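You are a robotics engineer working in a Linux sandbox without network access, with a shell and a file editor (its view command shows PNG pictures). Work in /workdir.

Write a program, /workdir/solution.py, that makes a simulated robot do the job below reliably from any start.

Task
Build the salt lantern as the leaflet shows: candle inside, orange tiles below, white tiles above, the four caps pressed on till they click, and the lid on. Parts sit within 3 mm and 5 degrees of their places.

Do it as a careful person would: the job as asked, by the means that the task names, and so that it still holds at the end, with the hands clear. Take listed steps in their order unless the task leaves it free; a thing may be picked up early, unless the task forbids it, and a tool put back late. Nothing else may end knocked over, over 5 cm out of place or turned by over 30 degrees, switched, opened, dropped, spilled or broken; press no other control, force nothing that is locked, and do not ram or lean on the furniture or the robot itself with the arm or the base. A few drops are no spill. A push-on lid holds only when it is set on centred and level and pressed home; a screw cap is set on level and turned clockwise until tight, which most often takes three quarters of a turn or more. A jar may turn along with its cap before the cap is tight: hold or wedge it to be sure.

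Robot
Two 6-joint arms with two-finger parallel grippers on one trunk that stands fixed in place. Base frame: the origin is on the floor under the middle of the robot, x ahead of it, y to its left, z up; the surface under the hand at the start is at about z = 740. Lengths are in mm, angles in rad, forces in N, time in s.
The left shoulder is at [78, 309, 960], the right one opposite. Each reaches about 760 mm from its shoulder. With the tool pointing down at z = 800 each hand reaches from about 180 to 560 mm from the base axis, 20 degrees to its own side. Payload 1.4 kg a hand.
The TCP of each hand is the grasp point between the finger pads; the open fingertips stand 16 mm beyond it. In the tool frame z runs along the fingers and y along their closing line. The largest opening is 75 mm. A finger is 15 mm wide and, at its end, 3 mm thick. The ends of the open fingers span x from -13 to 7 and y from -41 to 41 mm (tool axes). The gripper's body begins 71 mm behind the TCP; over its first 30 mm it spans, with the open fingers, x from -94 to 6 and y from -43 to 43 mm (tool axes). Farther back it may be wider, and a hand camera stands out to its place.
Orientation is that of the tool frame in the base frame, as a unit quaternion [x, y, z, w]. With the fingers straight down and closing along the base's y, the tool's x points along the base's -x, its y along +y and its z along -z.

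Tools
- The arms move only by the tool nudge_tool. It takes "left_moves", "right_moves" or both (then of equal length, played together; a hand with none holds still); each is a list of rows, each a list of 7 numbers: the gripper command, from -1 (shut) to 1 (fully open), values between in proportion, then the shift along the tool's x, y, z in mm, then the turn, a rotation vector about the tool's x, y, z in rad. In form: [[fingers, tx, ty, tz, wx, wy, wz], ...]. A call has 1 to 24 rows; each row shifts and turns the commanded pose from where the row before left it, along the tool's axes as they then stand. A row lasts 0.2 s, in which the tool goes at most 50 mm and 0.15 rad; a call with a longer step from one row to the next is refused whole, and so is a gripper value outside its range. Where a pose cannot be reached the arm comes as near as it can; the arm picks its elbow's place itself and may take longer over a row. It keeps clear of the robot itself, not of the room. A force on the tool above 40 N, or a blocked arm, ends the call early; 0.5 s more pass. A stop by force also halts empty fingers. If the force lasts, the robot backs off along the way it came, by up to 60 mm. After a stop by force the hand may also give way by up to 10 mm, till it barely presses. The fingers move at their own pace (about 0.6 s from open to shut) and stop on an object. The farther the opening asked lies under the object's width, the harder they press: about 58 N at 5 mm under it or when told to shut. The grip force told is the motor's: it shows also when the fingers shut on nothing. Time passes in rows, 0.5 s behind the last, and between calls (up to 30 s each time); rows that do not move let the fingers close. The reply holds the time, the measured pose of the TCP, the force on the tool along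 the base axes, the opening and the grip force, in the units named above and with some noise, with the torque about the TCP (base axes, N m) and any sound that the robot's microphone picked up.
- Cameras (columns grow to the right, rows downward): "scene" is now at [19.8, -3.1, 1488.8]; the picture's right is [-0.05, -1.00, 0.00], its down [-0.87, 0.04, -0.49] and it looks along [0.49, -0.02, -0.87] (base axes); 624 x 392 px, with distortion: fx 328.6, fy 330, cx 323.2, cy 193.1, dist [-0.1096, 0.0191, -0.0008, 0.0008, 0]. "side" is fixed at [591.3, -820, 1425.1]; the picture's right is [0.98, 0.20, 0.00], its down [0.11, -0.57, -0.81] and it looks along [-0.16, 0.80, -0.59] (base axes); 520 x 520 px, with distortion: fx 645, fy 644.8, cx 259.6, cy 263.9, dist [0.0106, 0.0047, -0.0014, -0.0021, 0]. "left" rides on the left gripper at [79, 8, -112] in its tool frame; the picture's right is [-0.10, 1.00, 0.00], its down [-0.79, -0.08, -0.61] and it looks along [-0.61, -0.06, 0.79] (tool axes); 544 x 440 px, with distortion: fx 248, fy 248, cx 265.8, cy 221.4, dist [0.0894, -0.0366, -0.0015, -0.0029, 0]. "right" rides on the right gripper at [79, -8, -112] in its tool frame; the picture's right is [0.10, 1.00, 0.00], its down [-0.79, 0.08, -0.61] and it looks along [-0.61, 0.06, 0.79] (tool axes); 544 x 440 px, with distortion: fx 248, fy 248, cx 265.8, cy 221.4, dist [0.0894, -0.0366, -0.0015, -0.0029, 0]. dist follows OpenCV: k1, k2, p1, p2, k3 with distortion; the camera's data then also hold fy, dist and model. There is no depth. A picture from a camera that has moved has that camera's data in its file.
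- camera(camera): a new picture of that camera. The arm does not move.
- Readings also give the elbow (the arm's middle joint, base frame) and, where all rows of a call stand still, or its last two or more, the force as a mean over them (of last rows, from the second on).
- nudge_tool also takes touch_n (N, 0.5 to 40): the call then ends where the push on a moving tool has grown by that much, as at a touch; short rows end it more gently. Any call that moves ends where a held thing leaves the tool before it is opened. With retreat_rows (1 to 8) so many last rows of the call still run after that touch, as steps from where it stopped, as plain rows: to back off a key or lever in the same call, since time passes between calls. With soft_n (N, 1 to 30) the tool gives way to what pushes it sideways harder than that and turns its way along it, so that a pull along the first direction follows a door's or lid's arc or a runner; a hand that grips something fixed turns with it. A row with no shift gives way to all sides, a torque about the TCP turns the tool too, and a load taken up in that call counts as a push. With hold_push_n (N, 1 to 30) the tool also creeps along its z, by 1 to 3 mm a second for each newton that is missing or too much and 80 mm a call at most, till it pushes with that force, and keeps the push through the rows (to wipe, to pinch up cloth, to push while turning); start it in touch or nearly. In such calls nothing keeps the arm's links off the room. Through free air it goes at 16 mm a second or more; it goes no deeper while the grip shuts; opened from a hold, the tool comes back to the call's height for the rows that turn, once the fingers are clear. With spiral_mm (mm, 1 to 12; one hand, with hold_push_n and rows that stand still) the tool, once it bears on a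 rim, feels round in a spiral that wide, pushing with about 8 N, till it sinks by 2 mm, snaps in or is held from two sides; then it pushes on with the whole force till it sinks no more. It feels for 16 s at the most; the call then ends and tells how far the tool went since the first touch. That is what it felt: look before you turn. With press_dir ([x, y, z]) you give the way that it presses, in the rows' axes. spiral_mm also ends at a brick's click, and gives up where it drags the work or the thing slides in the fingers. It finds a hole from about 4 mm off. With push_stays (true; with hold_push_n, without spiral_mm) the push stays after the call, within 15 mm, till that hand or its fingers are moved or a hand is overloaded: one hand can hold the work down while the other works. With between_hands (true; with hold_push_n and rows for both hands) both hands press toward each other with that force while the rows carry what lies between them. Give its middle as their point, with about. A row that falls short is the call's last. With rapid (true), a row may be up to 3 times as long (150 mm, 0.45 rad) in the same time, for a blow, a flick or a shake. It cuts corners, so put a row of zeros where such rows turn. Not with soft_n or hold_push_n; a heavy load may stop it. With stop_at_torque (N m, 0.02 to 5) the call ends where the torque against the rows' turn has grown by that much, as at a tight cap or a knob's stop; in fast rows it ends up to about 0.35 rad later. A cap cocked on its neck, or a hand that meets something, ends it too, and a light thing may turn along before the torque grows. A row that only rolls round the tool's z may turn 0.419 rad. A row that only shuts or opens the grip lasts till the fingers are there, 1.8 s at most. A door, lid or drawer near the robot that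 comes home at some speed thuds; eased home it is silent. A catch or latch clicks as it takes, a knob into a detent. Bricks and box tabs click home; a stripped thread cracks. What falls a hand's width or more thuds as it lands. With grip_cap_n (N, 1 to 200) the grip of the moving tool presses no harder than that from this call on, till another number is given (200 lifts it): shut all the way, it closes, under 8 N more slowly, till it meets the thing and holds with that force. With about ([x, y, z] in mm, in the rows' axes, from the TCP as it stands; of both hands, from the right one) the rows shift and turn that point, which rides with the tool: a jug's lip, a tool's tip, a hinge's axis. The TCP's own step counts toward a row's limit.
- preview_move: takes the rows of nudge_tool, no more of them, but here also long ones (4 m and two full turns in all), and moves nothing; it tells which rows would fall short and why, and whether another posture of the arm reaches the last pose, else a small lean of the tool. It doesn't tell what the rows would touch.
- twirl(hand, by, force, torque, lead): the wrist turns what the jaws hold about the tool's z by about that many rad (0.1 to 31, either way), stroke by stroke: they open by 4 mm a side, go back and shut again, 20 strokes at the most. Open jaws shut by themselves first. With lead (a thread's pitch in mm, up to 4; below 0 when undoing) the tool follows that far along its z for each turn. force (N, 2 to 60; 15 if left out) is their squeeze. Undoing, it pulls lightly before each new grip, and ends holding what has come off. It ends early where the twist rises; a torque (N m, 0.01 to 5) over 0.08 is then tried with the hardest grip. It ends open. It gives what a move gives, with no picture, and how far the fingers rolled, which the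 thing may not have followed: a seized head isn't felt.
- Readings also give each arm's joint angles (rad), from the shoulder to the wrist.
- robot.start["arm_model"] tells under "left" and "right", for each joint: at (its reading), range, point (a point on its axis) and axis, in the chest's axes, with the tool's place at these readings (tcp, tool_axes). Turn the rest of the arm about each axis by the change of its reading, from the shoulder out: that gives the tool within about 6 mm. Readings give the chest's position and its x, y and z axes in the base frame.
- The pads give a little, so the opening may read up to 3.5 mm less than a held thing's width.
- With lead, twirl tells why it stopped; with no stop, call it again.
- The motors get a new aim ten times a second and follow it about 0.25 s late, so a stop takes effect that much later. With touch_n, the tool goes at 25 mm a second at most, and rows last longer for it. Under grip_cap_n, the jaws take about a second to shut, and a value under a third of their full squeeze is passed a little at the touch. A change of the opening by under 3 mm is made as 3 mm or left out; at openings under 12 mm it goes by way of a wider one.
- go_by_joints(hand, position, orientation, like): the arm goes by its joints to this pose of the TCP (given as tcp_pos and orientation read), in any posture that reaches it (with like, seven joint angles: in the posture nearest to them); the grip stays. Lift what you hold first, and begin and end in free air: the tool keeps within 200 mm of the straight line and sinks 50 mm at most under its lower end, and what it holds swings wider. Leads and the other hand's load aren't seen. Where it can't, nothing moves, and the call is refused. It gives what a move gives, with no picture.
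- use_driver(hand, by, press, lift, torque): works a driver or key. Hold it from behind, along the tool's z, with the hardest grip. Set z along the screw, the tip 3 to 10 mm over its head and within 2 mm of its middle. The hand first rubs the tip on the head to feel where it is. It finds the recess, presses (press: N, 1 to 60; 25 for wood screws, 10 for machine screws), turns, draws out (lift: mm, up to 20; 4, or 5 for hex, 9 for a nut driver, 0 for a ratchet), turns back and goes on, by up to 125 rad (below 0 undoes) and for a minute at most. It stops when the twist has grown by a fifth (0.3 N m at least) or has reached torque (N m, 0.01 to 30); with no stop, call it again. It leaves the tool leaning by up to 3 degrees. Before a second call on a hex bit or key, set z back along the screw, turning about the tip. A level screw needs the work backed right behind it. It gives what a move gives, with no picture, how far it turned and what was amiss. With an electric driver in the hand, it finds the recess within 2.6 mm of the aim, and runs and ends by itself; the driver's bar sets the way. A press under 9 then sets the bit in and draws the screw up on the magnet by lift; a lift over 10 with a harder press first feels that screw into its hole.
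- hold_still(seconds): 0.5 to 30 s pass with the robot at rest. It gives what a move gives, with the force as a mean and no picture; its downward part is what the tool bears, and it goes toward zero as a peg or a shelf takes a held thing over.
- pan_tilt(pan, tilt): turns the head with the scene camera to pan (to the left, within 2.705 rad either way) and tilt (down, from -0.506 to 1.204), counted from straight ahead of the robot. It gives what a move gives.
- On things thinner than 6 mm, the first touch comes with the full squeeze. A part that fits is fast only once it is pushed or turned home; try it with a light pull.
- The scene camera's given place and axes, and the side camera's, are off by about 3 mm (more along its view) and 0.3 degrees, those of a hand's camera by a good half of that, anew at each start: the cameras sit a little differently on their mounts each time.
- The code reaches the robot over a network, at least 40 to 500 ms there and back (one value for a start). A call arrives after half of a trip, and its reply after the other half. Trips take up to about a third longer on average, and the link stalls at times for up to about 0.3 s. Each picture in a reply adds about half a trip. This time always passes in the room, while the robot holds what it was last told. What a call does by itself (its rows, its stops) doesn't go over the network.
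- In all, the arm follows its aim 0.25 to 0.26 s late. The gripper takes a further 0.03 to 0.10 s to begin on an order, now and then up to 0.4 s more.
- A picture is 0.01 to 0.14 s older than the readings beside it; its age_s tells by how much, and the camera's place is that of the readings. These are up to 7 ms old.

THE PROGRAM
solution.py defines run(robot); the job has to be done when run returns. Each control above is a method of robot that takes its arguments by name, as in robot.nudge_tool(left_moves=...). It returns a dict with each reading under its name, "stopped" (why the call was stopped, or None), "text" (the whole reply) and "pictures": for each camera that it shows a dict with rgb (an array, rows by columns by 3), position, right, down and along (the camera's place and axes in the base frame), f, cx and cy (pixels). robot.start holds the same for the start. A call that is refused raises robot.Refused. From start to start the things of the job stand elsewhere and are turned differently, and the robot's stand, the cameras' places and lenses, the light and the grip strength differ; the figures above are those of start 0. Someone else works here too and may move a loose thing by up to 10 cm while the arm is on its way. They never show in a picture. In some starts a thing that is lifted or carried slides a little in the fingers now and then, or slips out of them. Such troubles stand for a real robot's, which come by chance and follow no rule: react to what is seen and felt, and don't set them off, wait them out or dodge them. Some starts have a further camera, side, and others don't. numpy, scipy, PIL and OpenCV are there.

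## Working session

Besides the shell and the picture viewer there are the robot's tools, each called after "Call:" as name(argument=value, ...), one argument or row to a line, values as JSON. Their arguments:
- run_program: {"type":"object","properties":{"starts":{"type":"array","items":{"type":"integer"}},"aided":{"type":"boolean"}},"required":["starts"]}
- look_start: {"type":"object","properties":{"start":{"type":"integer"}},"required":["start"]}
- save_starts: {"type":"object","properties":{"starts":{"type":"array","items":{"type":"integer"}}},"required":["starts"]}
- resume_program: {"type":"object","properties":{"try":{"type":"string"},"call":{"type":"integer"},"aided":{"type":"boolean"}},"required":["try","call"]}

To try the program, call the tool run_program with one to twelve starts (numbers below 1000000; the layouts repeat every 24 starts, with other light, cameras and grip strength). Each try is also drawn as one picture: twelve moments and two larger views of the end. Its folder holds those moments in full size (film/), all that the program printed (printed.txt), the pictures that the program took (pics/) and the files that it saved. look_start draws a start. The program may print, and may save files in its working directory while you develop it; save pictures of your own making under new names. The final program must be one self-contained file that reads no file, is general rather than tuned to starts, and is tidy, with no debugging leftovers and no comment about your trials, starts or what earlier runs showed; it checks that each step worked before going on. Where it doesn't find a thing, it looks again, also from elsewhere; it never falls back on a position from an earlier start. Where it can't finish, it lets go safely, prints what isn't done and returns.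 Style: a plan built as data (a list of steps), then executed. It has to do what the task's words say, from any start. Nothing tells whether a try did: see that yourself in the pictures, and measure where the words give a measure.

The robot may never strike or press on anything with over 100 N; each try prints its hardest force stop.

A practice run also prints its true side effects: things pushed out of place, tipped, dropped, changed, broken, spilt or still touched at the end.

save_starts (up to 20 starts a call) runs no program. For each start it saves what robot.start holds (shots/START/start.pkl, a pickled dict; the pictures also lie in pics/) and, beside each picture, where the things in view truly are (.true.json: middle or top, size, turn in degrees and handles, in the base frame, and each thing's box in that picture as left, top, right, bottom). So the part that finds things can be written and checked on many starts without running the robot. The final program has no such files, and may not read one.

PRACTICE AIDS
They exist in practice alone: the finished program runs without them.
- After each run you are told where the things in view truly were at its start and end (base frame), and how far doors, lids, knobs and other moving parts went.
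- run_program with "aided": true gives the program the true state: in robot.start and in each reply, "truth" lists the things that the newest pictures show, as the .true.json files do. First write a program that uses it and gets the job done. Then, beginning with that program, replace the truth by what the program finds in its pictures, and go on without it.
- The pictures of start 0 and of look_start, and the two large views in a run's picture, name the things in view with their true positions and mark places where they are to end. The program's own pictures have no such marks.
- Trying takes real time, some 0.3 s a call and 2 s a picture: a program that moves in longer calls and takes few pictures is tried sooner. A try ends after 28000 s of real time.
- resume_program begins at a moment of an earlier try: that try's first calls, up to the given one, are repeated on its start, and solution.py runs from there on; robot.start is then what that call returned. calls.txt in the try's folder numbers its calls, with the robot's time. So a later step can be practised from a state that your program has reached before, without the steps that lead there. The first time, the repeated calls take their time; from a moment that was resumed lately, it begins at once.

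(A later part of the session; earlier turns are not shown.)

```bash
cd /workdir && cat src/e_motion.py
```

```text
# ---------------------------------------------------------------- moving

STIFFNESS = np.array([80, 80, 80, 10, 10, 10.0])                    # N m for each rad
STICTION = np.array([0.2, 0.4, -0.45, 0.55, 0.4, 0.35]) * DEG       # about what a joint stays behind
FULL_OPENING = 75.0
PARKED = {"left": spot(275, 385, 975) @ DOWN, "right": spot(215, -500, 975) @ DOWN}
HAND_BULK = np.array([((-95, -65, -240), (15, 65, 17)), ((0, -30, -145), (105, 30, -100))], float)


def other_side(side):
    return next(name for name in SIDES if name != side)


@dataclass(eq=False)
class Obstacle:
    pose: np.ndarray
    boxes: np.ndarray
    owner: object = None


def gaps(tools, spheres, obstacles, far=40.0):
    """For each tool pose, the gap between the spheres and each obstacle, up to far."""
    points = apply(tools, spheres[:, :3])
    low, high = (points - spheres[:, 3:]).min(1) - far, (points + spheres[:, 3:]).max(1) + far
    out = np.full((len(tools), len(obstacles)), float(far))
    for index, obstacle in enumerate(obstacles):
        for corners in obstacle.boxes:
            middle, half = apply(obstacle.pose, corners.mean(0)), (corners[1] - corners[0]) / 2
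            extent = abs(obstacle.pose[:3, :3]) @ half
            near = ((middle + extent > low) & (middle - extent < high)).all(1)
            if near.any():
                beyond = abs((points[near] - middle) @ obstacle.pose[:3, :3]) - half
                gap = np.linalg.norm(beyond.clip(0), axis=2) + beyond.max(2).clip(None, 0) - spheres[:, 3]
                out[near, index] = np.minimum(out[near, index], gap.min(1))
    return out


def find_route(side, start, goal, spheres, obstacles, rng, wanted=16.0):
    """Joint waypoints from one tool pose to another that keep clear of the obstacles."""
    ends = np.array([start, goal])
    end_gaps = np.minimum(gaps(ends, spheres, obstacles) - 1.5, wanted)

    def is_free(a, b):
        tools = tool_pose(side, np.linspace(a, b, int(abs(a - b).max() / 0.02) + 3))
        away = np.linalg.norm(tools[:, None, :3, 3] - ends[:, :3, 3], axis=2)
        needed = (end_gaps + 0.2 * (away[..., None] - 12).clip(0)).min(1).clip(None, wanted)
        return (gaps(tools, spheres, obstacles, wanted + 1) >= needed).all()

    poses = [start, goal] + [shift(z=up) @ end for end in ends for up in (25, 50, 80, 110, 150, 190)]
    for _ in range(3):
        nodes = joint_angles(side, np.array(poses))
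        usable = (joint_room(nodes) > 0.07) & (gaps(np.array(poses), spheres, obstacles).min(1) > end_gaps.min())
        nodes = nodes[usable | (np.arange(len(nodes)) < 2)]
        tips = tool_pose(side, nodes)[:, :3, 3]
        cost = (np.linalg.norm(tips[:, None] - tips, axis=2) + 100 * abs(nodes[:, None] - nodes).max(2) + 30)
        checked = np.eye(len(nodes), dtype=bool)
        while (~checked).any() and checked.sum() < 500:
            lengths, before = dijkstra(cost, indices=0, return_predecessors=True)
            if not np.isfinite(lengths[1]):
                break
            path = [1]
            while path[0]:
                path.insert(0, before[path[0]])
            for a, b in zip(path, path[1:]):
                if not checked[a, b]:
                    checked[a, b] = checked[b, a] = True
                    if not is_free(nodes[a], nodes[b]):
                        cost[a, b] = cost[b, a] = 0
                        break
            else:
                return nodes[path]
        for _ in range(25):
            pose = between(start, goal, 8)[rng.integers(8)]
            pose[:3, 3] += rng.uniform((-160, -90, 0), (30, 90, 200))
            poses.append(pose @ turn(Y, rng.uniform(-0.3, 0.4)))
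    raise Trouble(f"no free way for the {side} hand")


class Palette:
    """Learns from pictures of known things which tones each colour takes on, and how far the mat goes."""
    lowest, steps, size = np.array([-3.2, -3.2, -0.45]), np.array([0.15, 0.08, 0.02]), (32, 48, 40)

    def __init__(self):
        self.counts = {name: np.zeros(self.size) for name in COLOURS}
        self.mat = np.array([(400, 0), (400, 0)], float)

    def bins(self, view):
        bins = ((view.tones - self.lowest) / self.steps).astype(int)
        return np.ravel_multi_index(np.moveaxis(bins, -1, 0), self.size, "clip")

    def likelihood(self, view, name):
        return gaussian_filter(self.counts[name], 1.0).ravel()[self.bins(view)] / (self.counts[name].sum() + 1)

    def study(self, rig, view):
        """Learns from a picture, and returns what the known things should look like in it."""
        camera, rays, size = rig.world.camera(view), view.rays(), view.clear.shape
        depth = ((camera[2, 3] - TABLE) / (-rays @ camera[2, :3]).clip(0.05)).reshape(size)
        colours = np.full(size, "mat", "U8")
        for thing in rig.world.things:
            own = depth_in([(thing.shape, rig.world.pose(thing))], camera, rays).reshape(size)
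            colours[own < depth], depth = thing.shape.colour, np.minimum(own, depth)
        points = apply(camera, rays.reshape(size + (3,)) * depth[..., None])
        flat, area = points[..., :2], np.reshape(WORK_AREA, (2, 2)).T
        mat = (colours == "mat") & (view.colour("mat") > 0.9) & ((flat > area[0]) & (flat < area[1])).all(2)
        mat = np.r_[self.mat, flat[cv2.erode(mat * view.clear, np.ones((9, 9))) > 0]]
        self.mat = np.array([mat.min(0), mat.max(0)])
        leaflet = rig.room["leaflet"]
        open_air = depth_in([(Shape(None, [], leaflet.boxes), leaflet.pose)], camera, rays).reshape(size) > depth + 10
        within = ((flat > self.mat[0]) & (flat < self.mat[1])).all(2) * open_air * view.clear
        masks = {name: (colours == name).astype(np.uint8) for name in COLOURS}
        for name, mask in masks.items():
            seen = self.bins(view)[cv2.erode(mask, np.ones((3, 3))) * within > 0]
            self.counts[name] += np.bincount(seen, minlength=np.prod(self.size)).reshape(self.size)
        return SimpleNamespace(depth=depth, points=points, within=within, masks=masks)


class Rig:
    """The robot, driven in true poses: the world model's errors are taken out of each command."""

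    def __init__(self, robot):
        self.robot, self.world, self.palette, self.room = robot, World(), Palette(), {}
        self.unease = 0.0       # how much chance goes into the choice of grasps, so that a new try differs
        self.heard = ""         # what the replies have told since this was last emptied
        self.note(robot.start)
        self.command = {side: self.reading(side) for side in SIDES}
        self.opening = dict.fromkeys(SIDES, FULL_OPENING)
        self.trim = {side: np.zeros(6) for side in SIDES}
        for side in SIDES:
            self.world.view(side, robot.start["pictures"][side])

    def note(self, reply):
        self.reply = reply
        for side, arm in self.world.arms.items():
            arm.q, arm.width = joint_angles(side, self.reading(side)), reply[side + "_gripper_width"]
            if np.isnan(arm.q).any():
                arm.q = np.delete(reply[side + "_joint angles"], 2)

    def reading(self, side):
        pose = shift(*self.reply[side + "_tcp_pos"])
        pose[:3, :3] = Rotation.from_quat(self.reply[side + "_orientation"]).as_matrix()
        return pose

    def play(self, side, joints):
        """Commands one set of joint angles a row."""
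        poses, rows = [], []
        for pose in tool_pose(side, np.clip(joints, LOWER_LIMITS + 0.01, UPPER_LIMITS - 0.01)):
            last = poses[-1] if poses else self.command[side]
            step = to_vector(inverse(last) @ pose)
            poses += list(between(last, pose, int(max(np.linalg.norm(step[:3]) / 48, np.linalg.norm(step[3:]) / 0.145)) + 1))
        for last, pose in zip([self.command[side]] + poses, poses):
            rows.append([self.opening[side] / FULL_OPENING * 2 - 1] + to_vector(inverse(last) @ pose).tolist())
        for first in range(0, len(rows), 24):
            self.note(self.robot.nudge_tool(**{side + "_moves": rows[first:first + 24]}))
            self.command[side] = poses[min(first + 24, len(rows)) - 1]
            self.heard += self.reply["text"]
            if self.reply["stopped"] or "out of reach" in self.reply["text"]:
                self.command[side], self.trim[side] = self.reading(side), np.zeros(6)
                raise Trouble(f"the {side} arm fell short: {self.reply['stopped'] or 'out of reach'}")

    def commanded(self, side):
        return joint_angles(side, self.command[side])

    def joints_for(self, side, pose, force=(0, 0, 0)):
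        """The command that brings the tool truly to a pose, and has it push there with a force."""
        q = joint_angles(side, pose)
        if joint_room(q) < 0:
            raise Trouble(f"the {side} arm can't reach that far")
        point, held = pose[:3, 3], self.world.held(side)
        weight = (0, 0, 9.8 * held.shape.mass if held else 0)
        give = joint_torques(joint_twists(side, q), point, np.add(force, weight)) / STIFFNESS
        return q - self.world.joint_error(side, q) @ self.world.x + give + self.trim[side]

    def sweep(self, side, waypoints, pace=30.0, rest=1):
        """Goes through joint waypoints, easing in and out of each."""
        joints = [self.commanded(side)]
        for goal in waypoints:
            step = to_vector(inverse(tool_pose(side, joints[-1])) @ tool_pose(side, goal))
            count = int(max(np.linalg.norm(step[:3]), 330 * np.linalg.norm(step[3:])) / pace) + 2
            eased = (1 - np.cos(np.pi * np.arange(1, count + 1) / count)) / 2
            joints += list(joints[-1] + eased[:, None] * (goal - joints[-1]))
        self.play(side, joints[1:] + joints[-1:] * rest)

    def glide(self, side, pose, pace=12.0, rest=1):
        """Goes straight to a pose."""
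        goal = tool_pose(side, self.joints_for(side, pose))
        count = int(np.linalg.norm(goal[:3, 3] - self.command[side][:3, 3]) / pace) + 1
        joints = joint_angles(side, between(self.command[side], goal, count))
        joints = list(joints[~np.isnan(joints).any(1)])
        self.play(side, joints + joints[-1:] * rest)

    def creep(self, side, pose, rows, force=(0, 0, 0), calm=True):
        """Goes a short way, shaking the joints a little so that their friction doesn't hold them back."""
        start, goal = self.commanded(side), self.joints_for(side, pose, force)
        shakes = [3] * rows + [2, 1, 0, 0] * calm
        self.play(side, [start + (goal - start) * min(1, (row + 1) / rows) + STICTION * size * (-1) ** row
                         for row, size in enumerate(shakes)] + [goal] * (not calm))

    def settle(self, side, pose, tolerance, point, tries=3):
        """Works a point of the tool up to its place; tells whether it had to move."""
        for attempt in range(tries):
            if np.linalg.norm(apply(self.world.tool(side), point) - apply(pose, point)) < tolerance:
                return attempt > 0
            if attempt:
                self.trim[side] += 0.6 * np.clip(joint_angles(side, pose) - self.world.true_joints(side), -0.01, 0.01)
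            self.creep(side, pose, 2)
        return True

    def grip(self, side, opening, rest=2):
        self.opening[side] = opening
        self.play(side, [self.commanded(side)] * rest)
        return self.world.arms[side].width

    def back_off(self, side, height):
        """Goes straight up, gently at first."""
        tool = self.world.tool(side)
        self.creep(side, shift(z=15) @ tool, 3, calm=False)
        self.glide(side, shift(z=height) @ tool)

    def standing(self, without=()):
        """The room and the things at rest in it, as obstacles."""
        return [*self.room.values(), *(Obstacle(self.world.pose(thing), thing.shape.bulk, thing)
                                       for thing in self.world.things if not thing.hand and thing not in without)]

    def obstacles(self, side):
        """Everything that a hand has to keep clear of."""
        return self.standing() + [Obstacle(self.world.tool(other_side(side)), HAND_BULK)]

    def travel(self, side, goal):
        """Goes to a pose through free air."""
        spheres, held = hand_spheres(side, round(max(self.world.arms[side].width, self.opening[side]))), self.world.held(side)
        if held:
            skin = apply(self.world.local(held), held.shape.skin)
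            spheres = np.r_[spheres, np.c_[skin, np.zeros(len(skin))]]
        self.trim[side] = np.zeros(6)
        self.joints_for(side, goal)
        route = find_route(side, self.world.tool(side), goal, spheres, self.obstacles(side), self.world.rng)
        self.sweep(side, [self.joints_for(side, tool_pose(side, q)) for q in route[1:]], 24.0 if held else 30.0, 2)

    def is_parked(self, side):
        return np.linalg.norm(self.world.tool(side)[:3, 3] - PARKED[side][:3, 3]) < 30

    def park(self, side):
        if not self.is_parked(side):
            self.travel(side, PARKED[side])

    def picture(self, name, fingers=False):
        view = self.world.view(name, self.robot.camera(camera=name)["pictures"][name])
        if fingers:
            self.world.fit_fingers(view)
        self.world.blank_robot(view)
        return view

    def look(self, name, but=(), fingers=False):
        """Takes a picture and fits all things at rest to it, but for some."""
        view = self.picture(name, fingers)
        view.placed = self.world.fit(view, [t for t in self.world.things if not t.hand and t not in but])
        return view
```

```bash
cd /workdir && cat src/f_survey.py src/g_plan.py
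```

```text
# ---------------------------------------------------------------- surveying the table

WORK_AREA = (140, 740, -640, 520)
LEAFLET, LEAFLET_LEAN = (210, 297), turn(Y, 28 * DEG)      # half its width, and its height
ON_TABLE = spread(4, 4, 0.1, 0.03, 0.03, 3)
STANDING = {
    "rack": Pattern("rack", (115, 85), 0, 25, np.pi),
    "base": Pattern("base", (70, 70), 0, BASE_TOP, np.pi / 2),
    "frame": Pattern("frame", (63, 63), STAND_HEIGHT, 25, np.pi / 2, shift(z=STAND_HEIGHT), hole=30),
    "holder": Pattern("holder", (65, 65), 0, 29, np.pi / 2),
    "lid": Pattern("lid", (35, 35), 4, 7, np.pi / 2),
    "candle": Pattern("candle", (19,), 0, 43, 0),
    "cap": Pattern("cap", (9,), 0, 12, 0),
}
LEAST_SCORE = {"rack": 0.25, "base": 0.45, "frame": 0.35, "holder": 0.25, "lid": 0.6, "candle": 0.6, "cap": 0.75}
WANTED = {"cap": 4}
SURVEY_POSES = {
    "left": [(300, 190, 985, -25, 5), (370, 170, 975, 0, 25), (400, 110, 985, -75, 25)],
    "right": [(300, -190, 985, 20, 5), (370, -260, 940, 0, 25), (400, -140, 975, 75, 25)],
}


def hand_at(x, y, z, heading, tilt):
    return shift(x, y, z) @ pointing(heading * DEG, tilt * DEG)


def unexplained(world, view):
    """Mask of the pixels that no known thing accounts for."""
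    free, to_camera = view.clear.copy(), inverse(world.camera(view))
    for thing in world.things:
        for corners in thing.shape.bulk:
            points = apply(to_camera @ world.pose(thing), box_points(*corners, 30))
            if (points[:, 2] > 20).sum() > 3:
                view.cover(points[points[:, 2] > 20], 1, free)
    return free


def is_taken(world, pose, pattern):
    """Whether a pose lies within something known."""
    probe = np.array([[0, 0, 3, 0.7 * min(pattern.half)]])
    known = [Obstacle(world.pose(thing), thing.shape.bulk) for thing in world.things if not thing.hand]
    return bool(known) and gaps(pose[None], probe, known).min() < 0


def contents(world, fixture):
    """Adds what stands in the slots of the holder or the rack, or under the frame."""
    if fixture.kind == "holder":
        return [world.add("post", spot(35 * a, 35 * b, 13, np.pi * (a > 0)),
                          spread(0.4, 0.4, 0.1, 0.2, 0.2, 1), fixture) for a, b in CORNERS]
    if fixture.kind == "frame":
        return [world.add("stand", shift(z=-STAND_HEIGHT), spread(1, 1, 0.1, 0.1, 0.1, 1), fixture)]
    if fixture.kind == "rack":
        return [world.add("white tile", spot(x, y, 11), spread(0.5, 0.4, 0.1, 0.5, 0.1, 0.5), fixture)
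                for x in (-60, 60) for y in (-60, -20, 20, 60)]
    return []


def discover(world, view, pattern, area=WORK_AREA):
    """Looks in a picture for one more thing of a pattern, and adds it to the world."""
    for score, pose in find_pattern(view, world.camera(view), unexplained(world, view), pattern, area):
        if score < LEAST_SCORE[pattern.kind]:
            break
        if is_taken(world, pose, pattern):
            continue
        thing = world.add(pattern.kind, pose, ON_TABLE)
        group = [thing] + contents(world, thing)
        trial = world.trial_fit(view, group)
        if trial and trial.share > 0.72 and trial.good[0] > 0.6 * trial.seen[0]:
            world.keep_fit(trial)
            return thing
        for member in group:
            world.forget(member)
    return None


def discover_missing(world, view, kinds=tuple(STANDING)):
    for kind in kinds:
        while len(world.of_kind(kind)) < WANTED.get(kind, 1) and discover(world, view, STANDING[kind]):
            pass


def sort_tiles(world, view):
    """Tells the four orange tiles from the four white ones."""
    tiles, to_camera = world.of_kind("white tile") + world.of_kind("orange tile"), inverse(world.camera(view))
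    line = [(x, 0, z) for x in np.linspace(-36, 36, 9) for z in (45, 50)]
    tiles.sort(key=lambda tile: np.median(view.pick(
        view.tones[..., 1], view.project(apply(to_camera @ world.pose(tile), line)))))
    for index, tile in enumerate(tiles):
        tile.kind = "orange tile" if index < 4 else "white tile"
        tile.shape = SHAPES[tile.kind]


def find_leaflet(world, view):
    """The pose of the middle of the leaflet's foot."""
    solid = (1 - 2 * view.colour("mat")) * unexplained(world, view)
    rim = np.array([(0, y, 0, 0, 0, -1) for y in np.linspace(-190, 190, 14)]
                   + [(0, s * LEAFLET[0], z, 0, s, 0) for s in (1, -1) for z in np.linspace(15, 135, 6)], float)
    best = np.array([670, -50, 0])
    for steps, counts, margin in (((8, 8, 0.04), (16, 40, 5), 9), ((2, 2, 0.008), (5, 5, 5), 4)):
        places = best + np.mgrid[tuple(slice(-n, n + 1) for n in counts)].reshape(3, -1).T * steps
        poses = turn(Z, places[:, 2]) @ LEAFLET_LEAN
        poses[:, :3, 3] = np.c_[places[:, :2], np.full(len(places), TABLE)]
        poses = inverse(world.camera(view)) @ poses
        score = sum(sign * view.pick(solid, view.project(apply(poses, rim[:, :3] - sign * margin * rim[:, 3:]))).mean(1)
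                    for sign in (1, -1))
        best = places[score > score.max() - 0.03].mean(0)
    return spot(best[0], best[1], TABLE, best[2])


def survey_room(world, view):
    """The table, the robot's plate, the wall beside the mat and the leaflet, as obstacles."""
    table = np.moveaxis(np.mgrid[300:900:4, -700:700:4, TABLE:TABLE + 1][..., 0], 0, -1)
    pixels = view.project(apply(inverse(world.camera(view)), table))
    mat = (view.pick(view.colour("mat"), pixels) > 0.5) * view.pick(view.clear, pixels)
    wall = table[0, mat.sum(0) > 15, 1].max(initial=470) + 30
    return {name: Obstacle(pose, np.array([corners], float), name) for name, pose, corners in (
        ("table", np.eye(4), ((100, -1200, TABLE - 100), (1200, 1200, TABLE))),
        ("plate", np.eye(4), ROBOT_PLATE),
        ("body", np.eye(4), ((-100, -370, 900), (120, 370, 1500))),
        ("wall", np.eye(4), ((-200, wall, 0), (1200, wall + 300, 2000))),
        ("leaflet", find_leaflet(world, view) @ LEAFLET_LEAN, box(40, LEAFLET[0] + 6, 0, LEAFLET[1] + 6, 36)))}


def survey(rig):
    """Finds the parts with the head's camera, and lets each arm learn its errors from them."""
    world = rig.world
    for side in SIDES:
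        above = shift(z=max(0, PARKED[side][2, 3] - rig.command[side][2, 3])) @ rig.command[side]
        rig.sweep(side, [rig.joints_for(side, pose) for pose in (above, PARKED[side])])
    for pan, tilt in ((0, 1.05), (0.15, 1.0), (-0.15, 1.1)):
        rig.note(rig.robot.pan_tilt(pan=pan, tilt=tilt))
        rig.note(rig.robot.hold_still(seconds=0.5))
        view = rig.picture("scene")
        discover_missing(world, view)
        if all(world.of_kind(kind) for kind in ("base", "holder", "rack")):
            break
    else:
        raise Trouble("the base, the posts' holder and the tiles' rack weren't all found")
    sort_tiles(world, view)
    rig.room = survey_room(world, view)
    rig.palette.study(rig, view)
    for side, poses in SURVEY_POSES.items():
        placed = 0
        for pose in poses * 2:
            rig.travel(side, hand_at(*pose))
            view = rig.look(side, fingers=True)
            placed += view.placed
            if view.placed:
                discover_missing(world, view)
                rig.palette.study(rig, view)
            if placed == len(poses):
                break
        if not placed:
            raise Trouble(f"the {side} hand's camera didn't make out the parts")
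        rig.park(side)


# ---------------------------------------------------------------- choosing grasps

NO_WAY = 1000.0
APPROACH = 45.0                 # a hand comes down on a part from this far above
HOVER = 25.0                    # a part travels to this far above its seat's mouth
TILTS = range(-30, 70, 5)
LYING_TILTS = (*range(-100, -40, 10), 60, 65, 70, *range(80, 140, 10))


def spins(count, of=None):
    """The first turns about z of so many that make a full turn."""
    return turn(Z, np.arange(count) * 2 * np.pi / (of or count))


def flips(height):
    """A part as it is, and upside down."""
    return np.array([np.eye(4), shift(z=height) @ turn(X, np.pi)])


@dataclass(eq=False)
class Grip:
    """A family of grasps: the pads meet at each of the pinches, with the tool at each of the tilts."""
    pinches: tuple
    tilts: tuple
    pad: tuple                  # the point of the tool that comes to lie at the pinch
    width: float
    opening: float
    floor: float = -np.inf      # the fingertips stay above this height
    axes: tuple = (np.eye(4),)  # all this counts in each of these frames of the part

    def frames(self):
        """The pads' frames in the part's axes."""
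        tips = np.array([(x, 0, z) for z, near, far, _ in FINGER[:3] for x in (near, far)]) - self.pad
        frames = [shift(*pinch) @ pointing(0, tilt * DEG) for pinch in self.pinches for tilt in self.tilts]
        return [axes @ shift(z=max(0, self.floor - apply(frame, tips)[:, 2].min())) @ frame
                for axes in self.axes for frame in frames]


class Handling:
    """How one kind of part is held and set down.

    alike are the turns after which it looks the same, and ups its axes that may point up on
    the table. It sinks by entry from the first touch of its seat, under a push of peck, and
    may slide the last of that, up to fall, by itself.
    """

    def __init__(self, grips, alike, ups, entry, fall=0.0, peck=1.5):
        self.alike, self.ups = alike.reshape(-1, 4, 4), np.array(ups, float)
        self.entry, self.fall, self.peck = entry, fall, peck
        self.grips = np.array([grip for grip in grips for _ in grip.frames()])
        self.grasps = self.alike[:, None] @ np.array([frame @ shift(*-np.array(grip.pad))
                                                      for grip in grips for frame in grip.frames()])


UP, ENDWAYS, SIDEWAYS = (0, 0, 1), (1, 0, 0), (0, 1, 0)
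TILE_GRIPS = [
    Grip([(x, 0, z) for x in (-10, 0, 10) for z in (45, 38)], TILTS, (0, 0, 11), 7.4, 22),
    Grip([(x, 0, 0) for x in (-20, 0, 20)], range(-30, 50, 5), (-2, 0, 13), 52, 68, -2.4,
         [shift(z=TILE_HEIGHT / 2) @ turn(X, np.pi / 2)]),
]
TILE_ALIKE = flips(TILE_HEIGHT)[:, None] @ spins(2)
HANDLING = {
    "candle": Handling([Grip([(0, 0, 30)], TILTS, (0, 0, 10), 38, 64),
                        Grip([(0, 0, 28)], LYING_TILTS, (0, 0, 10), 38, 64)], spins(24), (UP, ENDWAYS), 8, peck=5),
    "post": Handling([Grip([(0, 0, z) for z in (80, 92, 104)], TILTS, (-3, 0, 6), 21.7, 42, axes=spins(4)),
                      Grip([(0, 0, z) for z in (25, 60, 85, 104)], LYING_TILTS, (-2, 0, 9), 21.7, 42, axes=spins(4))],
                     spins(1), (UP, ENDWAYS, SIDEWAYS, (-1, 0, 0), (0, -1, 0)), 12),
    "orange tile": Handling(TILE_GRIPS, TILE_ALIKE, (UP, ENDWAYS, SIDEWAYS), 105, 72),
    "white tile": Handling(TILE_GRIPS, TILE_ALIKE, (UP, ENDWAYS, SIDEWAYS), 53, 24),
    "frame": Handling([Grip([(0, 46.5, 5), (0, -46.5, 5)], TILTS, (2, 0, 13), 33, 55, 1.5)],
                      flips(FRAME_HEIGHT)[:, None] @ spins(4), (UP,), 21),
    "cap": Handling([Grip([(0, 0, 3)], TILTS, (4, 0, 15), 18, 36, 2),
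                     Grip([(0, 0, 7.8)], LYING_TILTS, (2, 0, 11), 18, 36)], spins(24), (UP, ENDWAYS), 10),
    "lid": Handling([Grip([(0, 0, 24)], TILTS, (2, 0, 12), 20, 45, 11, spins(6, of=24))], spins(4), (UP,), 6, peck=3),
}


@dataclass
class Move:
    """One part's way to one place."""
    cost: float
    thing: Thing
    target: np.ndarray
    side: str
    grip: Grip
    grasp: np.ndarray           # the tool's pose in the part's axes
    alike: np.ndarray           # the turn of the part's axes under which that holds


def mismatch(kind, pose, other):
    """How far apart two poses of a part put its corners, but for turns that leave it the same."""
    corners = box_points(SHAPES[kind].low, SHAPES[kind].high, 1000)
    return np.linalg.norm(apply(pose @ HANDLING[kind].alike, corners) - apply(other, corners), axis=2).max(1).min()


def on_table(kind, pose):
    """The pose in which a part rests on the table that is nearest to a given one."""
    shape, handling = SHAPES[kind], HANDLING[kind]
    variants = pose @ handling.alike
    variant, up = np.unravel_index((variants[:, 2, :3] @ handling.ups.T).argmax(), (len(variants), len(handling.ups)))
    rest = variants[variant].copy()
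    rest[:3, :3] = Rotation.align_vectors(UP, rest[:3, :3] @ handling.ups[up])[0].as_matrix() @ rest[:3, :3]
    rest = shift(*apply(pose, shape.centre) - apply(rest, shape.centre)) @ rest
    return shift(z=TABLE - apply(rest, shape.skin)[:, 2].min()) @ rest


def table_places(kind, obstacles, count=8):
    """Poses for a part on some free spots of the table: each of its stances, turned every way."""
    shape = SHAPES[kind]
    spots = np.array([shift(x, y, TABLE + 5) for x in range(240, 540, 20) for y in range(-460, 400, 20)])
    room = gaps(spots, np.zeros((1, 4)), [o for o in obstacles if o.owner != "table"], 150).min(1)
    room -= np.linalg.norm(shape.high - shape.low) / 2 + 15 + 0.05 * abs(spots[:, 0, 3] - 380)
    places = []
    while len(places) < count and room.max() > 0:
        places.append(spots[room.argmax()])
        room[np.linalg.norm(spots[:, :3, 3] - places[-1][:3, 3], axis=1) < 90] = 0
    turned = []
    stances = [to_pose(np.r_[0, 0, 0, np.cross(up, UP) * np.pi / 2]) for up in HANDLING[kind].ups]
    for pose in (spins(12)[:, None] @ np.array(stances)).reshape(-1, 4, 4):
        pose = shift(*-apply(pose, shape.centre)) @ pose
        if all(abs(pose @ HANDLING[kind].alike - known).max((1, 2)).min() > 0.01 for known in turned):
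            turned.append(pose)
    return np.array([on_table(kind, place @ pose) for place in places for pose in turned]).reshape(-1, 4, 4)


def backed_off(tools, distance):
    """Tool poses, drawn back as nearly upward as open fingers can be from a part between them."""
    closing = tools[..., :3, 1]
    away = UP - closing * closing[..., 2:]
    backed = tools.copy()
    backed[..., :3, 3] += distance * away / (np.linalg.norm(away, axis=-1, keepdims=True) + 1e-9)
    return backed


def hand_gaps(side, opening, tools, obstacles):
    """Gaps between the hand and each obstacle, beyond the least that can be allowed."""
    spheres = hand_spheres(side, round(opening))
    tips = spheres[:, 2] > -5
    return np.minimum(gaps(tools, spheres[tips], obstacles, 20) - 0.5, gaps(tools, spheres[~tips], obstacles, 24) - 4)


def falls(side, grip, tools, obstacles, most):
    """How far above its seat a part has to be let go, for the fingers to stay clear."""
    fall = np.zeros(len(tools))
    tight = np.full(len(tools), most > 0)
    while tight.any():
        raised = tools[tight]
        raised[:, 2, 3] += fall[tight]
        tight[tight] = np.min([hand_gaps(side, width, raised, obstacles).min(1)
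                               for width in (grip.width, grip.opening)], 0) < 1.5
        fall[tight] += 3
        tight &= fall < most
    return fall


def rate_tools(rig, side, grip, tools, fixed, passing=(), rise=APPROACH, fall=0.0):
    """The cost of gripping at each tool pose, and what each passing obstacle adds while it is there."""
    q = joint_angles(side, np.array([tools, shift(z=rise) @ tools])) - rig.world.x[rig.world.arms[side].offset]
    room = np.minimum(joint_room(q), np.nan_to_num(q[..., 2] - LOWER_LIMITS[2] - 0.2)).min(0)
    tilt, roll = np.arctan2(-tools[:, 2, 0], -tools[:, 2, 2]), tools[:, 2, 1]
    usable = (room > 0.09) & (abs(tilt - 0.35) < 0.95) & (abs(roll) < 0.8)
    cost = np.where(usable, ((0.4 - room).clip(0) / 0.15) ** 2 + ((tilt - 0.5) / 0.5) ** 2 + (roll / 0.2) ** 2, NO_WAY)
    crowding = np.zeros((len(tools), len(passing)))
    for chunk in np.array_split(np.flatnonzero(usable), usable.sum() // 200 + 1):
        lifted = tools[chunk]
        height = falls(side, grip, lifted, fixed, fall)
        lifted[:, 2, 3] += height
        gap = np.min([hand_gaps(side, grip.opening, backed_off(lifted, distance), [*fixed, *passing])
                      for distance in (0, APPROACH / 2, APPROACH)], 0)
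        penalty = np.where(gap > 0, ((14 - gap).clip(0) / 8) ** 2, NO_WAY)
        cost[chunk] += penalty[:, :len(fixed)].sum(1) + (height / 20) ** 2
        crowding[chunk] = penalty[:, len(fixed):]
    return cost, crowding


def rate_grasps(rig, kind, poses, fixed, passing=(), seats=False):
    """Costs and crowding, as rate_tools gives them, by pose, look-alike turn, side and grasp."""
    handling, shape = HANDLING[kind], SHAPES[kind]
    tools = np.reshape(poses, (-1, 1, 1, 4, 4)) @ handling.grasps
    cost = np.zeros(tools.shape[:2] + (len(SIDES), tools.shape[2]))
    crowding = np.zeros(cost.shape + (len(passing),))
    way = (handling.entry + HOVER, handling.fall) if seats else (APPROACH, 0)
    for (index, side), grip in itertools.product(enumerate(SIDES), set(handling.grips)):
        own = handling.grips == grip
        rates = rate_tools(rig, side, grip, tools[:, :, own].reshape(-1, 4, 4), fixed, passing, *way)
        clear = hand_gaps(side, grip.opening, handling.grasps[0, own], [Obstacle(np.eye(4), shape.bulk)])[:, 0] > 0
        size = cost.shape[:2] + (own.sum(),)
        cost[:, :, index, own] = rates[0].reshape(size) + NO_WAY * ~clear + rig.unease * rig.world.rng.random(own.sum())
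        crowding[:, :, index, own] = rates[1].reshape(size + (len(passing),))
    return cost, crowding


def best_move(thing, target, take, put):
    """The cheapest move, given the costs of the grasps at both its ends."""
    handling, total = HANDLING[thing.kind], take.min(0) + put.min(0)
    side, grasp = np.unravel_index(total.argmin(), total.shape)
    taken, set_down = take[:, side, grasp].argmin(), put[:, side, grasp].argmin()
    return Move(total.min(), thing, target, list(SIDES)[side], handling.grips[grasp], handling.grasps[set_down, grasp],
                handling.alike[taken] @ inverse(handling.alike[set_down]))


def direct_move(rig, parts, seats, base, first):
    """The opening move, with one of the first parts, of the best order in which parts can go to seats."""
    kind, fixed, count = parts[0].kind, rig.standing(without=parts), len(parts)
    poses = [rig.world.pose(part) for part in parts] + [base @ seat for seat in seats]
    passing = [Obstacle(pose, SHAPES[kind].bulk) for pose in poses]
    cost, crowding = (np.concatenate(pair) for pair in zip(rate_grasps(rig, kind, poses[:count], fixed, passing),
                                                           rate_grasps(rig, kind, poses[count:], fixed, passing, True)))

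    @functools.cache
    def best(present):
        waiting = [index for index in range(count) if present[index]]
        empty = [index for index in range(count, len(poses)) if not present[index]]
        choice = NO_WAY * min(len(waiting), len(empty)), None
        for source, target in itertools.product(waiting, empty):
            others = np.array(present) * (np.arange(len(poses)) != source)
            move = best_move(parts[source], seats[target - count], *(cost[end] + crowding[end] @ others
                                                                     for end in (source, target)))
            if move.cost < NO_WAY and (len(waiting) < count or move.thing in first):
                after = tuple(there != (index in (source, target)) for index, there in enumerate(present))
                choice = min(choice, (move.cost + best(after)[0], move), key=lambda pair: pair[0])
        return choice

    return best((True,) * count + (False,) * len(seats))[1]


def detour(rig, thing, seats, later=()):
    """The first move of a part's best way to one of the seats (poses) by way of the table.

    later are obstacles that will be there by the time the part goes on from the table.
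    """
    kind, now = thing.kind, rig.standing(without=[thing])
    places = table_places(kind, now + list(later))
    at_places = rate_grasps(rig, kind, places, now + list(later))[0]
    with_grasp = at_places.min(1) + 4
    to_go = at_seats = rate_grasps(rig, kind, seats, now, seats=True)[0].min((0, 1))
    for _ in range(3):
        from_place = (with_grasp + to_go).min((1, 2))
        to_go = np.minimum(at_seats, (with_grasp + from_place[:, None, None]).min(0, initial=NO_WAY))
    take = rate_grasps(rig, kind, rig.world.pose(thing), now)[0][0]
    moves = [best_move(thing, place, take, put + rest) for place, put, rest in zip(places, at_places, from_place)]
    return min((move for move in moves if move.cost < NO_WAY), key=lambda move: move.cost, default=None)
```

```bash
cd /workdir && cat src/h_find.py src/i_hand.py
```

```text
# ---------------------------------------------------------------- seeking what is missing

ANYHOW = spread(1.5, 1.5, 1.5, 2.5, 2.5, 2.5)
SEATED = spread(0.7, 0.7, 0.3, 0.5, 0.5, 1)
RARE = 2e-5                     # a tone with this likelihood hardly ever shows on a colour
SEARCH_SPOTS = [(x, y, TABLE) for x in (210, 400, 590) for y in range(-520, 400, 180)]


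class Clue:
    """What one picture tells of a missing part: where its colour shows instead of the expected one."""

    def __init__(self, rig, view, kind):
        self.world, self.view, self.kind = copy.deepcopy(rig.world), view, kind
        self.camera, self.known = rig.world.camera(view), rig.palette.study(rig, view)
        own = rig.palette.likelihood(view, SHAPES[kind].colour)
        expected = np.max([rig.palette.likelihood(view, name) * cv2.dilate(mask, np.ones((3, 3)))
                           for name, mask in self.known.masks.items()], 0)
        self.evidence = (own - expected - 0.2 * RARE) / (own + expected + RARE) * self.known.within

    def suspects(self):
        """The middles of the largest patches of the part's colour that nothing accounts for."""
        mask = cv2.morphologyEx((self.evidence > 0.6).astype(np.uint8), cv2.MORPH_OPEN, np.ones((3, 3)))
        count, patches = cv2.connectedComponents(mask)
        areas = np.bincount(patches.ravel(), (mask * (self.known.depth / self.view.focal[0]) ** 2).ravel(), count)
        least = 0.25 * np.sort(SHAPES[self.kind].high - SHAPES[self.kind].low)[:2].prod()
        return [np.median(self.known.points[patches == patch], 0) for patch in np.argsort(-areas)[:3] if areas[patch] > min(least, 200)]

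    def at(self, points):
        """The evidence at points in the camera's axes; none where they are hidden."""
        pixels = self.view.project(points)
        return self.view.pick(self.evidence, pixels) * (np.linalg.norm(points, axis=-1) < self.view.pick(self.known.depth, pixels) + 3)

    def support(self, poses):
        """The evidence summed over the part's outline, for each pose."""
        points, areas = SHAPES[self.kind].faces
        poses = inverse(self.camera) @ poses
        points, areas = apply(poses, points), areas @ poses[:, :3, :3].swapaxes(1, 2)
        shown = (-(points * areas).sum(2)).clip(0) / np.linalg.norm(points, axis=2) ** 3
        return (self.at(points) * shown).sum(1) * np.linalg.norm(poses[:, :3, 3], axis=1).mean() ** 2

    def votes(self, pose, sigmas):
        """How many of the part's edges the picture bears out, and how many it doesn't."""
        thing = self.world.add(self.kind, pose, sigmas)
        trial = self.world.trial_fit(self.view, [thing])
        self.world.forget(thing)
        return (trial.ayes, trial.noes + 0.03 * trial.surprise ** 2) if trial else (0, 0)


def guess_poses(clues, kind, point, rng):
    """Poses near a point in which a part would best cover the patches of its colour."""
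    shape = SHAPES[kind]
    radius = np.linalg.norm(shape.high - shape.low) / 2

    def support(poses):
        poses[:, 2, 3] += (TABLE - apply(poses, shape.faces[0])[..., 2].min(1)).clip(0)
        return sum(clue.support(poses) for clue in clues)

    def placed(rotations, centres):
        poses = np.tile(np.eye(4), (len(centres), 1, 1))
        poses[:, :3, :3], poses[:, :3, 3] = rotations.as_matrix(), centres
        return poses @ shift(*-shape.centre)

    cloud = point + rng.uniform((-70, -70, -20), (70, 70, 90), (60000, 3))
    glow = sum(clue.at(apply(inverse(clue.camera), cloud)) for clue in clues)
    cloud = cloud[np.argsort(-glow)[:int(radius * 4)]]
    centres = cloud[rng.integers(len(cloud), size=4000)] + rng.normal(size=(4000, 3)) * radius / 5
    poses = placed(Rotation.random(len(centres), rng), centres)
    poses[:300] = [on_table(kind, pose) for pose in poses[:300]]
    for size, kept in zip(np.geomspace(0.25 * radius, 0.4, 16), np.geomspace(80, 12, 16).astype(int)):
        poses = poses[np.argsort(-support(poses))[:kept]]
        steps = rng.normal(size=(kept, 20, 6)) * size * (np.arange(20) > 0)[:, None] * (rng.random((kept, 20, 6)) < 0.6)
        steps = steps.reshape(-1, 6)
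        tries = np.repeat(poses, 20, 0) @ placed(Rotation.from_rotvec(steps[:, 3:] * 1.5 / radius), shape.centre + steps[:, :3])
        poses = tries[support(tries).reshape(kept, 20).argmax(1) + 20 * np.arange(kept)]
    poses = (poses[:, None, None] @ flips(shape.bulk[0, 1, 2])[:, None] @ spins(4)).reshape(-1, 4, 4)
    resting = np.array([on_table(kind, pose) for pose in poses])
    guesses, scores = [], np.r_[1.05 * support(resting), support(poses)]
    for index in np.argsort(-scores):
        pose = np.r_[resting, poses][index]
        if not guesses or scores[index] > 0.8 * scores.max() and all(mismatch(kind, pose, known[0]) > 4 for known in guesses):
            guesses.append((pose, ON_TABLE / 2 if index < len(resting) else ANYHOW, None))
    return guesses[:14]


def vantage_points(rig, point, distances, count):
    """Sides and tool poses from which the hands' cameras see a point well, in different directions."""
    world, choices = rig.world, []
    tools = np.array([shift(*point) @ pointing(heading * DEG, tilt * DEG) @ shift(-20, 0, -distance)
                      for heading in range(-120, 121, 30) for tilt in range(-30, 60, 15) for distance in distances])
    scene = [(thing.shape, world.pose(thing)) for thing in world.things]
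    around = point + box_points((-15, -15, 6), (15, 15, 16), 30)
    for side in SIDES:
        usable = joint_room(joint_angles(side, tools) - world.x[world.arms[side].offset]) > 0.2
        for tool in tools[usable][gaps(tools[usable], hand_spheres(side, FULL_OPENING), rig.standing()).min(1) > 25]:
            camera = tool @ world.mount(side)
            sights = apply(inverse(camera), around)
            hidden = (depth_in(scene, camera, sights) < np.linalg.norm(sights, axis=1)).mean()
            away = camera[:3, 3] - point
            choices.append([2 * hidden + np.linalg.norm(away) / 200 + 0.3 * world.rng.random(), side, tool,
                            away / np.linalg.norm(away)])
    chosen = []
    while choices and len(chosen) < count:
        choices.sort(key=lambda choice: -choice[0])
        _, side, tool, direction = choices.pop()
        chosen.append((side, tool))
        for choice in choices:
            choice[0] += 3 * np.exp((choice[3] @ direction - 1) / 0.2)
    return sorted(chosen, key=lambda choice: choice[0])


def clue_from(rig, side, tool, kind):
    rig.park(other_side(side))
    rig.opening[side] = FULL_OPENING
    rig.travel(side, tool)
    return Clue(rig, rig.look(side), kind)


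def examine(rig, kind, point, seats):
    """Looks at a place from close by. If a missing part is there, adds it to the world and returns it."""
    world, room = rig.world, rig.room
    rig.room = {**room, "unknown": Obstacle(shift(*point), np.array([box(40, 40, -20, 45)]))}
    try:
        clues = [clue_from(rig, side, tool, kind) for side, tool in vantage_points(rig, point, (110, 150, 200), 3)]
    finally:
        rig.room = room
    return identify(world, clues, kind, point, seats) if clues else None


def identify(world, clues, kind, point, seats):
    """Adds a part to the world in the pose that the colours and edges of some clues bear out best."""
    guesses = [(world.base_pose() @ seat, SEATED, seat) for seat in seats] + guess_poses(clues, kind, point, world.rng)
    supports = sum(clue.support(np.array([pose for pose, _, _ in guesses])) for clue in clues)
    best, most = None, 1.0
    for (pose, sigmas, seat), support in zip(guesses, supports):
        if support > max(0, 0.6 * supports.max()):
            ayes, noes = np.sum([clue.votes(pose, sigmas) for clue in clues], 0)
            merit = ayes - noes + len(clues) * (0.7 * (seat is not None) + 3 * (support / supports.max() - 1))
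            DEBUG(pose, sigmas, seat, support, ayes, noes, merit)
            if merit > most and ayes > 1.3 * noes:
                best, most = (pose, sigmas, seat), merit
    if not best:
        return None
    pose, sigmas, seat = best
    thing = world.add(kind, pose, sigmas)
    world.fit(clues[-1].view, [thing])
    thing.seat, thing.astray = seat, seat is None and not (lean_of(pose) < 0.01 and pose[2, 3] < TABLE + 1)
    return thing


def seek(rig, kind, seats):
    """Finds a missing part: with the head's camera first, then with the hands', spot by spot."""
    last = rig.world.last_seen.get(kind, (400, 0, TABLE))
    spots = sorted(SEARCH_SPOTS, key=lambda place: np.hypot(place[0] - last[0], place[1] - last[1]))

    def clues():
        for side in SIDES:
            rig.park(side)
        yield Clue(rig, rig.look("scene"), kind)
        for place in [(last[0], last[1], TABLE + 30)] + spots:
            for side, tool in vantage_points(rig, np.array(place, float), (200, 250), 1):
                yield clue_from(rig, side, tool, kind)

    for _ in range(2):
        examined = []
        for clue in clues():
            for point in clue.suspects():
                if all(np.linalg.norm(point - known) > 35 for known in examined):
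                    examined.append(point)
                    if examine(rig, kind, point, seats):
                        return
    raise Trouble(f"a {kind} is nowhere to be seen")


# ---------------------------------------------------------------- taking and putting

NUDGED = spread(4, 4, 0.1, 0.05, 0.05, 4)
SLIP = spread(1.2, 0.15, 2.5, 0.3, 2.5, 0.3)
# Where to peck, ahead and aside: a hand's camera is least sure along its own line of sight.
PECKS = [[(0, 0), (0, 0), (-1.3, 0), (1.3, 0)], [(0, 0), (-2.5, 0), (2.5, 0), (-1, 0.8), (-1, -0.8)],
         [(0, 0), (-4, 0), (4, 0), (1, 0.8), (1, -0.8), (-5.5, 0), (5.5, 0)]]
PUSHES = (6, 11, 15, 19, 23, 27, 32, 37)


class Carry:
    """One move of one part. aim() tells where it is to end; heights are counted from there.

    As a context, it frees the hand when the move goes wrong.
    """

    def __init__(self, rig, move, aim):
        self.rig, self.world, self.aim = rig, rig.world, aim
        self.thing, self.side, self.grip, self.grasp = move.thing, move.side, move.grip, move.grasp
        self.handling, self.lifted = HANDLING[self.thing.kind], False
        self.world.relabel(self.thing, move.alike)

    def __enter__(self):
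        return self

    def __exit__(self, kind, *_):
        if kind:
            self.give_up()

    def fail(self, what):
        raise Trouble(f"the {self.thing.kind} {what}")

    def tool_on_part(self, away=0.0):
        return backed_off(self.world.pose(self.thing) @ self.grasp, away)

    def tool_at(self, height, aside=(0, 0)):
        tool = self.aim() @ inverse(self.world.local(self.thing))
        across = tool[:3, 1] * [1, 1, 0]
        return shift(*aside[0] * np.cross(across, UP) + aside[1] * across + (0, 0, height)) @ tool

    def height(self):
        return self.world.pose(self.thing)[2, 3] - self.aim()[2, 3]

    def pads(self):
        """The frame of the pads in the held part's axes."""
        return inverse(self.world.local(self.thing)) @ shift(*self.grip.pad)

    def sight(self, least=0.45):
        """Makes sure with a new picture that the part lies where the hand expects it."""
        world, thing = self.world, self.thing
        view = self.rig.look(self.side, but=[thing])
        about = inverse(world.pose(thing)) @ shift(*apply(world.pose(thing), thing.shape.centre))
        if world.fit_moved(view, thing, NUDGED, about) is None and thing.seen > 8 and thing.fit < least:
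            world.lose(thing)
            self.fail("isn't where it was")

    def check_hold(self, doubt=1.5):
        """Sees anew how the part lies in the fingers, and where all else is; tells whether it slid."""
        world, thing = self.world, self.thing
        view = self.rig.look(self.side)
        if abs(world.arms[self.side].width - self.grip.width + 1) > 3.5:
            self.fail("isn't held properly")
        up = world.pose(thing)[2, :3]
        above_pads = ((thing.shape.skin - self.pads()[:3, 3]) @ up).max()
        slides = [shift(*-up * slide) for slide in np.arange(0, min(45, above_pads + 12), 5)]
        return world.fit_moved(view, thing, SLIP, self.pads(), slides, doubt)

    def reach(self):
        """Brings the open fingers round the part."""
        rig, side = self.rig, self.side
        rig.park(other_side(side))
        rig.opening[side] = self.grip.opening
        rig.travel(side, self.tool_on_part(APPROACH))
        self.sight()
        rig.glide(side, self.tool_on_part(12), rest=0)
        rig.creep(side, self.tool_on_part(), 3)
        self.sight(0.2)
        if rig.settle(side, self.tool_on_part(), 1.3, self.grip.pad):
            self.sight(0.2)

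    def take(self):
        """Grips the part and lifts it clear."""
        rig, world, side, thing = self.rig, self.world, self.side, self.thing
        self.reach()
        rig.grip(side, 0)
        world.take(thing, side, self.grasp @ shift(*self.grip.pad), round_one=thing.kind in ("candle", "cap", "lid"))
        rig.heard = ""
        self.check_hold(doubt=6)
        self.lift()
        world.loosen(thing, spread(0.15, 0.1, 0.15, 0.3, 0.3, 0.3), self.pads())
        self.check_hold()

    def lift(self):
        """Raises the part till it is clear of all that stands round it."""
        rig, side, skin, self.lifted = self.rig, self.side, self.thing.shape.skin, True
        heights = np.arange(APPROACH, 130, 8)
        room = gaps(np.array([shift(z=up) for up in heights]) @ self.world.pose(self.thing),
                    np.c_[skin, np.zeros(len(skin))], rig.standing(), 4).min(1)
        rig.back_off(side, heights[room.argmax()])

    def insert(self):
        """Pecks gently at the seat's mouth till the part sinks in, and lowers it home."""
        rig, side, entry = self.rig, self.side, self.handling.entry
        for pecks in PECKS:
            rig.travel(side, self.tool_at(entry + HOVER))
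            self.check_hold()
            for aside in pecks:
                rig.creep(side, self.tool_at(entry + 4, aside), 4)
                if self.check_hold(doubt=4):
                    break
                rig.settle(side, self.tool_at(entry + 4, aside), 1.2, self.world.local(self.thing)[:3, 3])
                rig.creep(side, self.tool_at(entry - 4.5, aside), 8, force=(0, 0, -self.handling.peck))
                if self.height() < entry - 3.5 and self.sink():
                    return
            rig.creep(side, self.tool_at(entry + 8), 4, calm=False)
            self.world.loosen(self.thing, SLIP / 2, self.pads())
        self.fail("didn't go in")

    def sink(self):
        """Lowers the part as far as the fingers can follow it; tells whether it went."""
        rig, side, entry = self.rig, self.side, self.handling.entry
        fall = falls(side, self.grip, self.tool_at(0)[None], rig.obstacles(side), self.handling.fall)[0]
        if entry - fall > 20 and self.height() > entry - 9:
            rig.creep(side, self.tool_at(entry - 17), 4)
            if self.height() > entry - 9:
                return False
        for push in (2, 6):
            goal = fall or -push
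            rig.creep(side, self.tool_at(goal), int(abs(self.height() - goal) / 6) + 3)
            if self.height() < fall + 2:
                break
        return self.height() < fall + 12

    def press(self, most, click):
        """Presses the part home, harder and harder, up to a force or till it clicks."""
        def clicked():
            return click and re.search("heard.*(snap|click)", self.rig.heard)

        for force in PUSHES:
            if force <= most and not clicked():
                self.rig.creep(self.side, self.tool_at(-1), 4, force=(0, 0, -force))
        self.rig.creep(self.side, self.tool_at(0), 5, force=(0, 0, -2))
        if click and not clicked():
            self.fail("didn't click")

    def lay(self):
        """Sets the part down on the table."""
        rig, side = self.rig, self.side
        rig.travel(side, self.tool_at(HOVER))
        self.check_hold()
        rig.creep(side, self.tool_at(5), 4)
        self.check_hold(doubt=4)
        rig.creep(side, self.tool_at(-2), 5)
        self.release()
        self.world.put(self.thing, on_table(self.thing.kind, self.world.pose(self.thing)), ON_TABLE / 2)
        self.thing.astray = lean_of(self.aim()) > 0.1
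        self.sight()

    def release(self):
        self.rig.grip(self.side, self.grip.opening)
        self.world.let_go(self.thing)
        self.rig.back_off(self.side, APPROACH)

    def lay_anywhere(self):
        """Sets the part down on a free spot, in a stance that the grasp allows."""
        rig, kind, tool = self.rig, self.thing.kind, self.world.tool(self.side)
        places = (table_places(kind, rig.standing())[:, None] @ self.handling.alike).reshape(-1, 4, 4)
        tools = places @ inverse(self.world.local(self.thing))
        cost = rate_tools(rig, self.side, self.grip, tools, rig.standing())[0]
        cost += np.linalg.norm(tools[:, :3, 3] - tool[:3, 3], axis=1) / 100 + 10 * (abs(places[:, 2, 2]) < 0.5)
        if cost.min(initial=NO_WAY) >= NO_WAY:
            self.fail("can't be set down anywhere")
        self.aim = lambda: places[cost.argmin()]
        self.lay()

    def give_up(self):
        """Sets down what the fingers still hold, or else notes that it is lost, and draws the hand back."""
        rig, world, side, thing = self.rig, self.world, self.side, self.thing
        for _ in range(3):
            with contextlib.suppress(Trouble, rig.robot.Refused):
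                if thing.hand and self.lifted and rig.grip(side, 0) > 3:
                    with contextlib.suppress(Trouble):
                        self.lift()
                    self.lay_anywhere()
        if thing.hand:
            world.lose(thing)
            rig.opening[side] = max(self.grip.opening, min(FULL_OPENING, world.arms[side].width + 12))
        with contextlib.suppress(Trouble):
            rig.grip(side, rig.opening[side])
            if world.tool(side)[2, 3] < TABLE + 200:
                rig.back_off(side, APPROACH)
```

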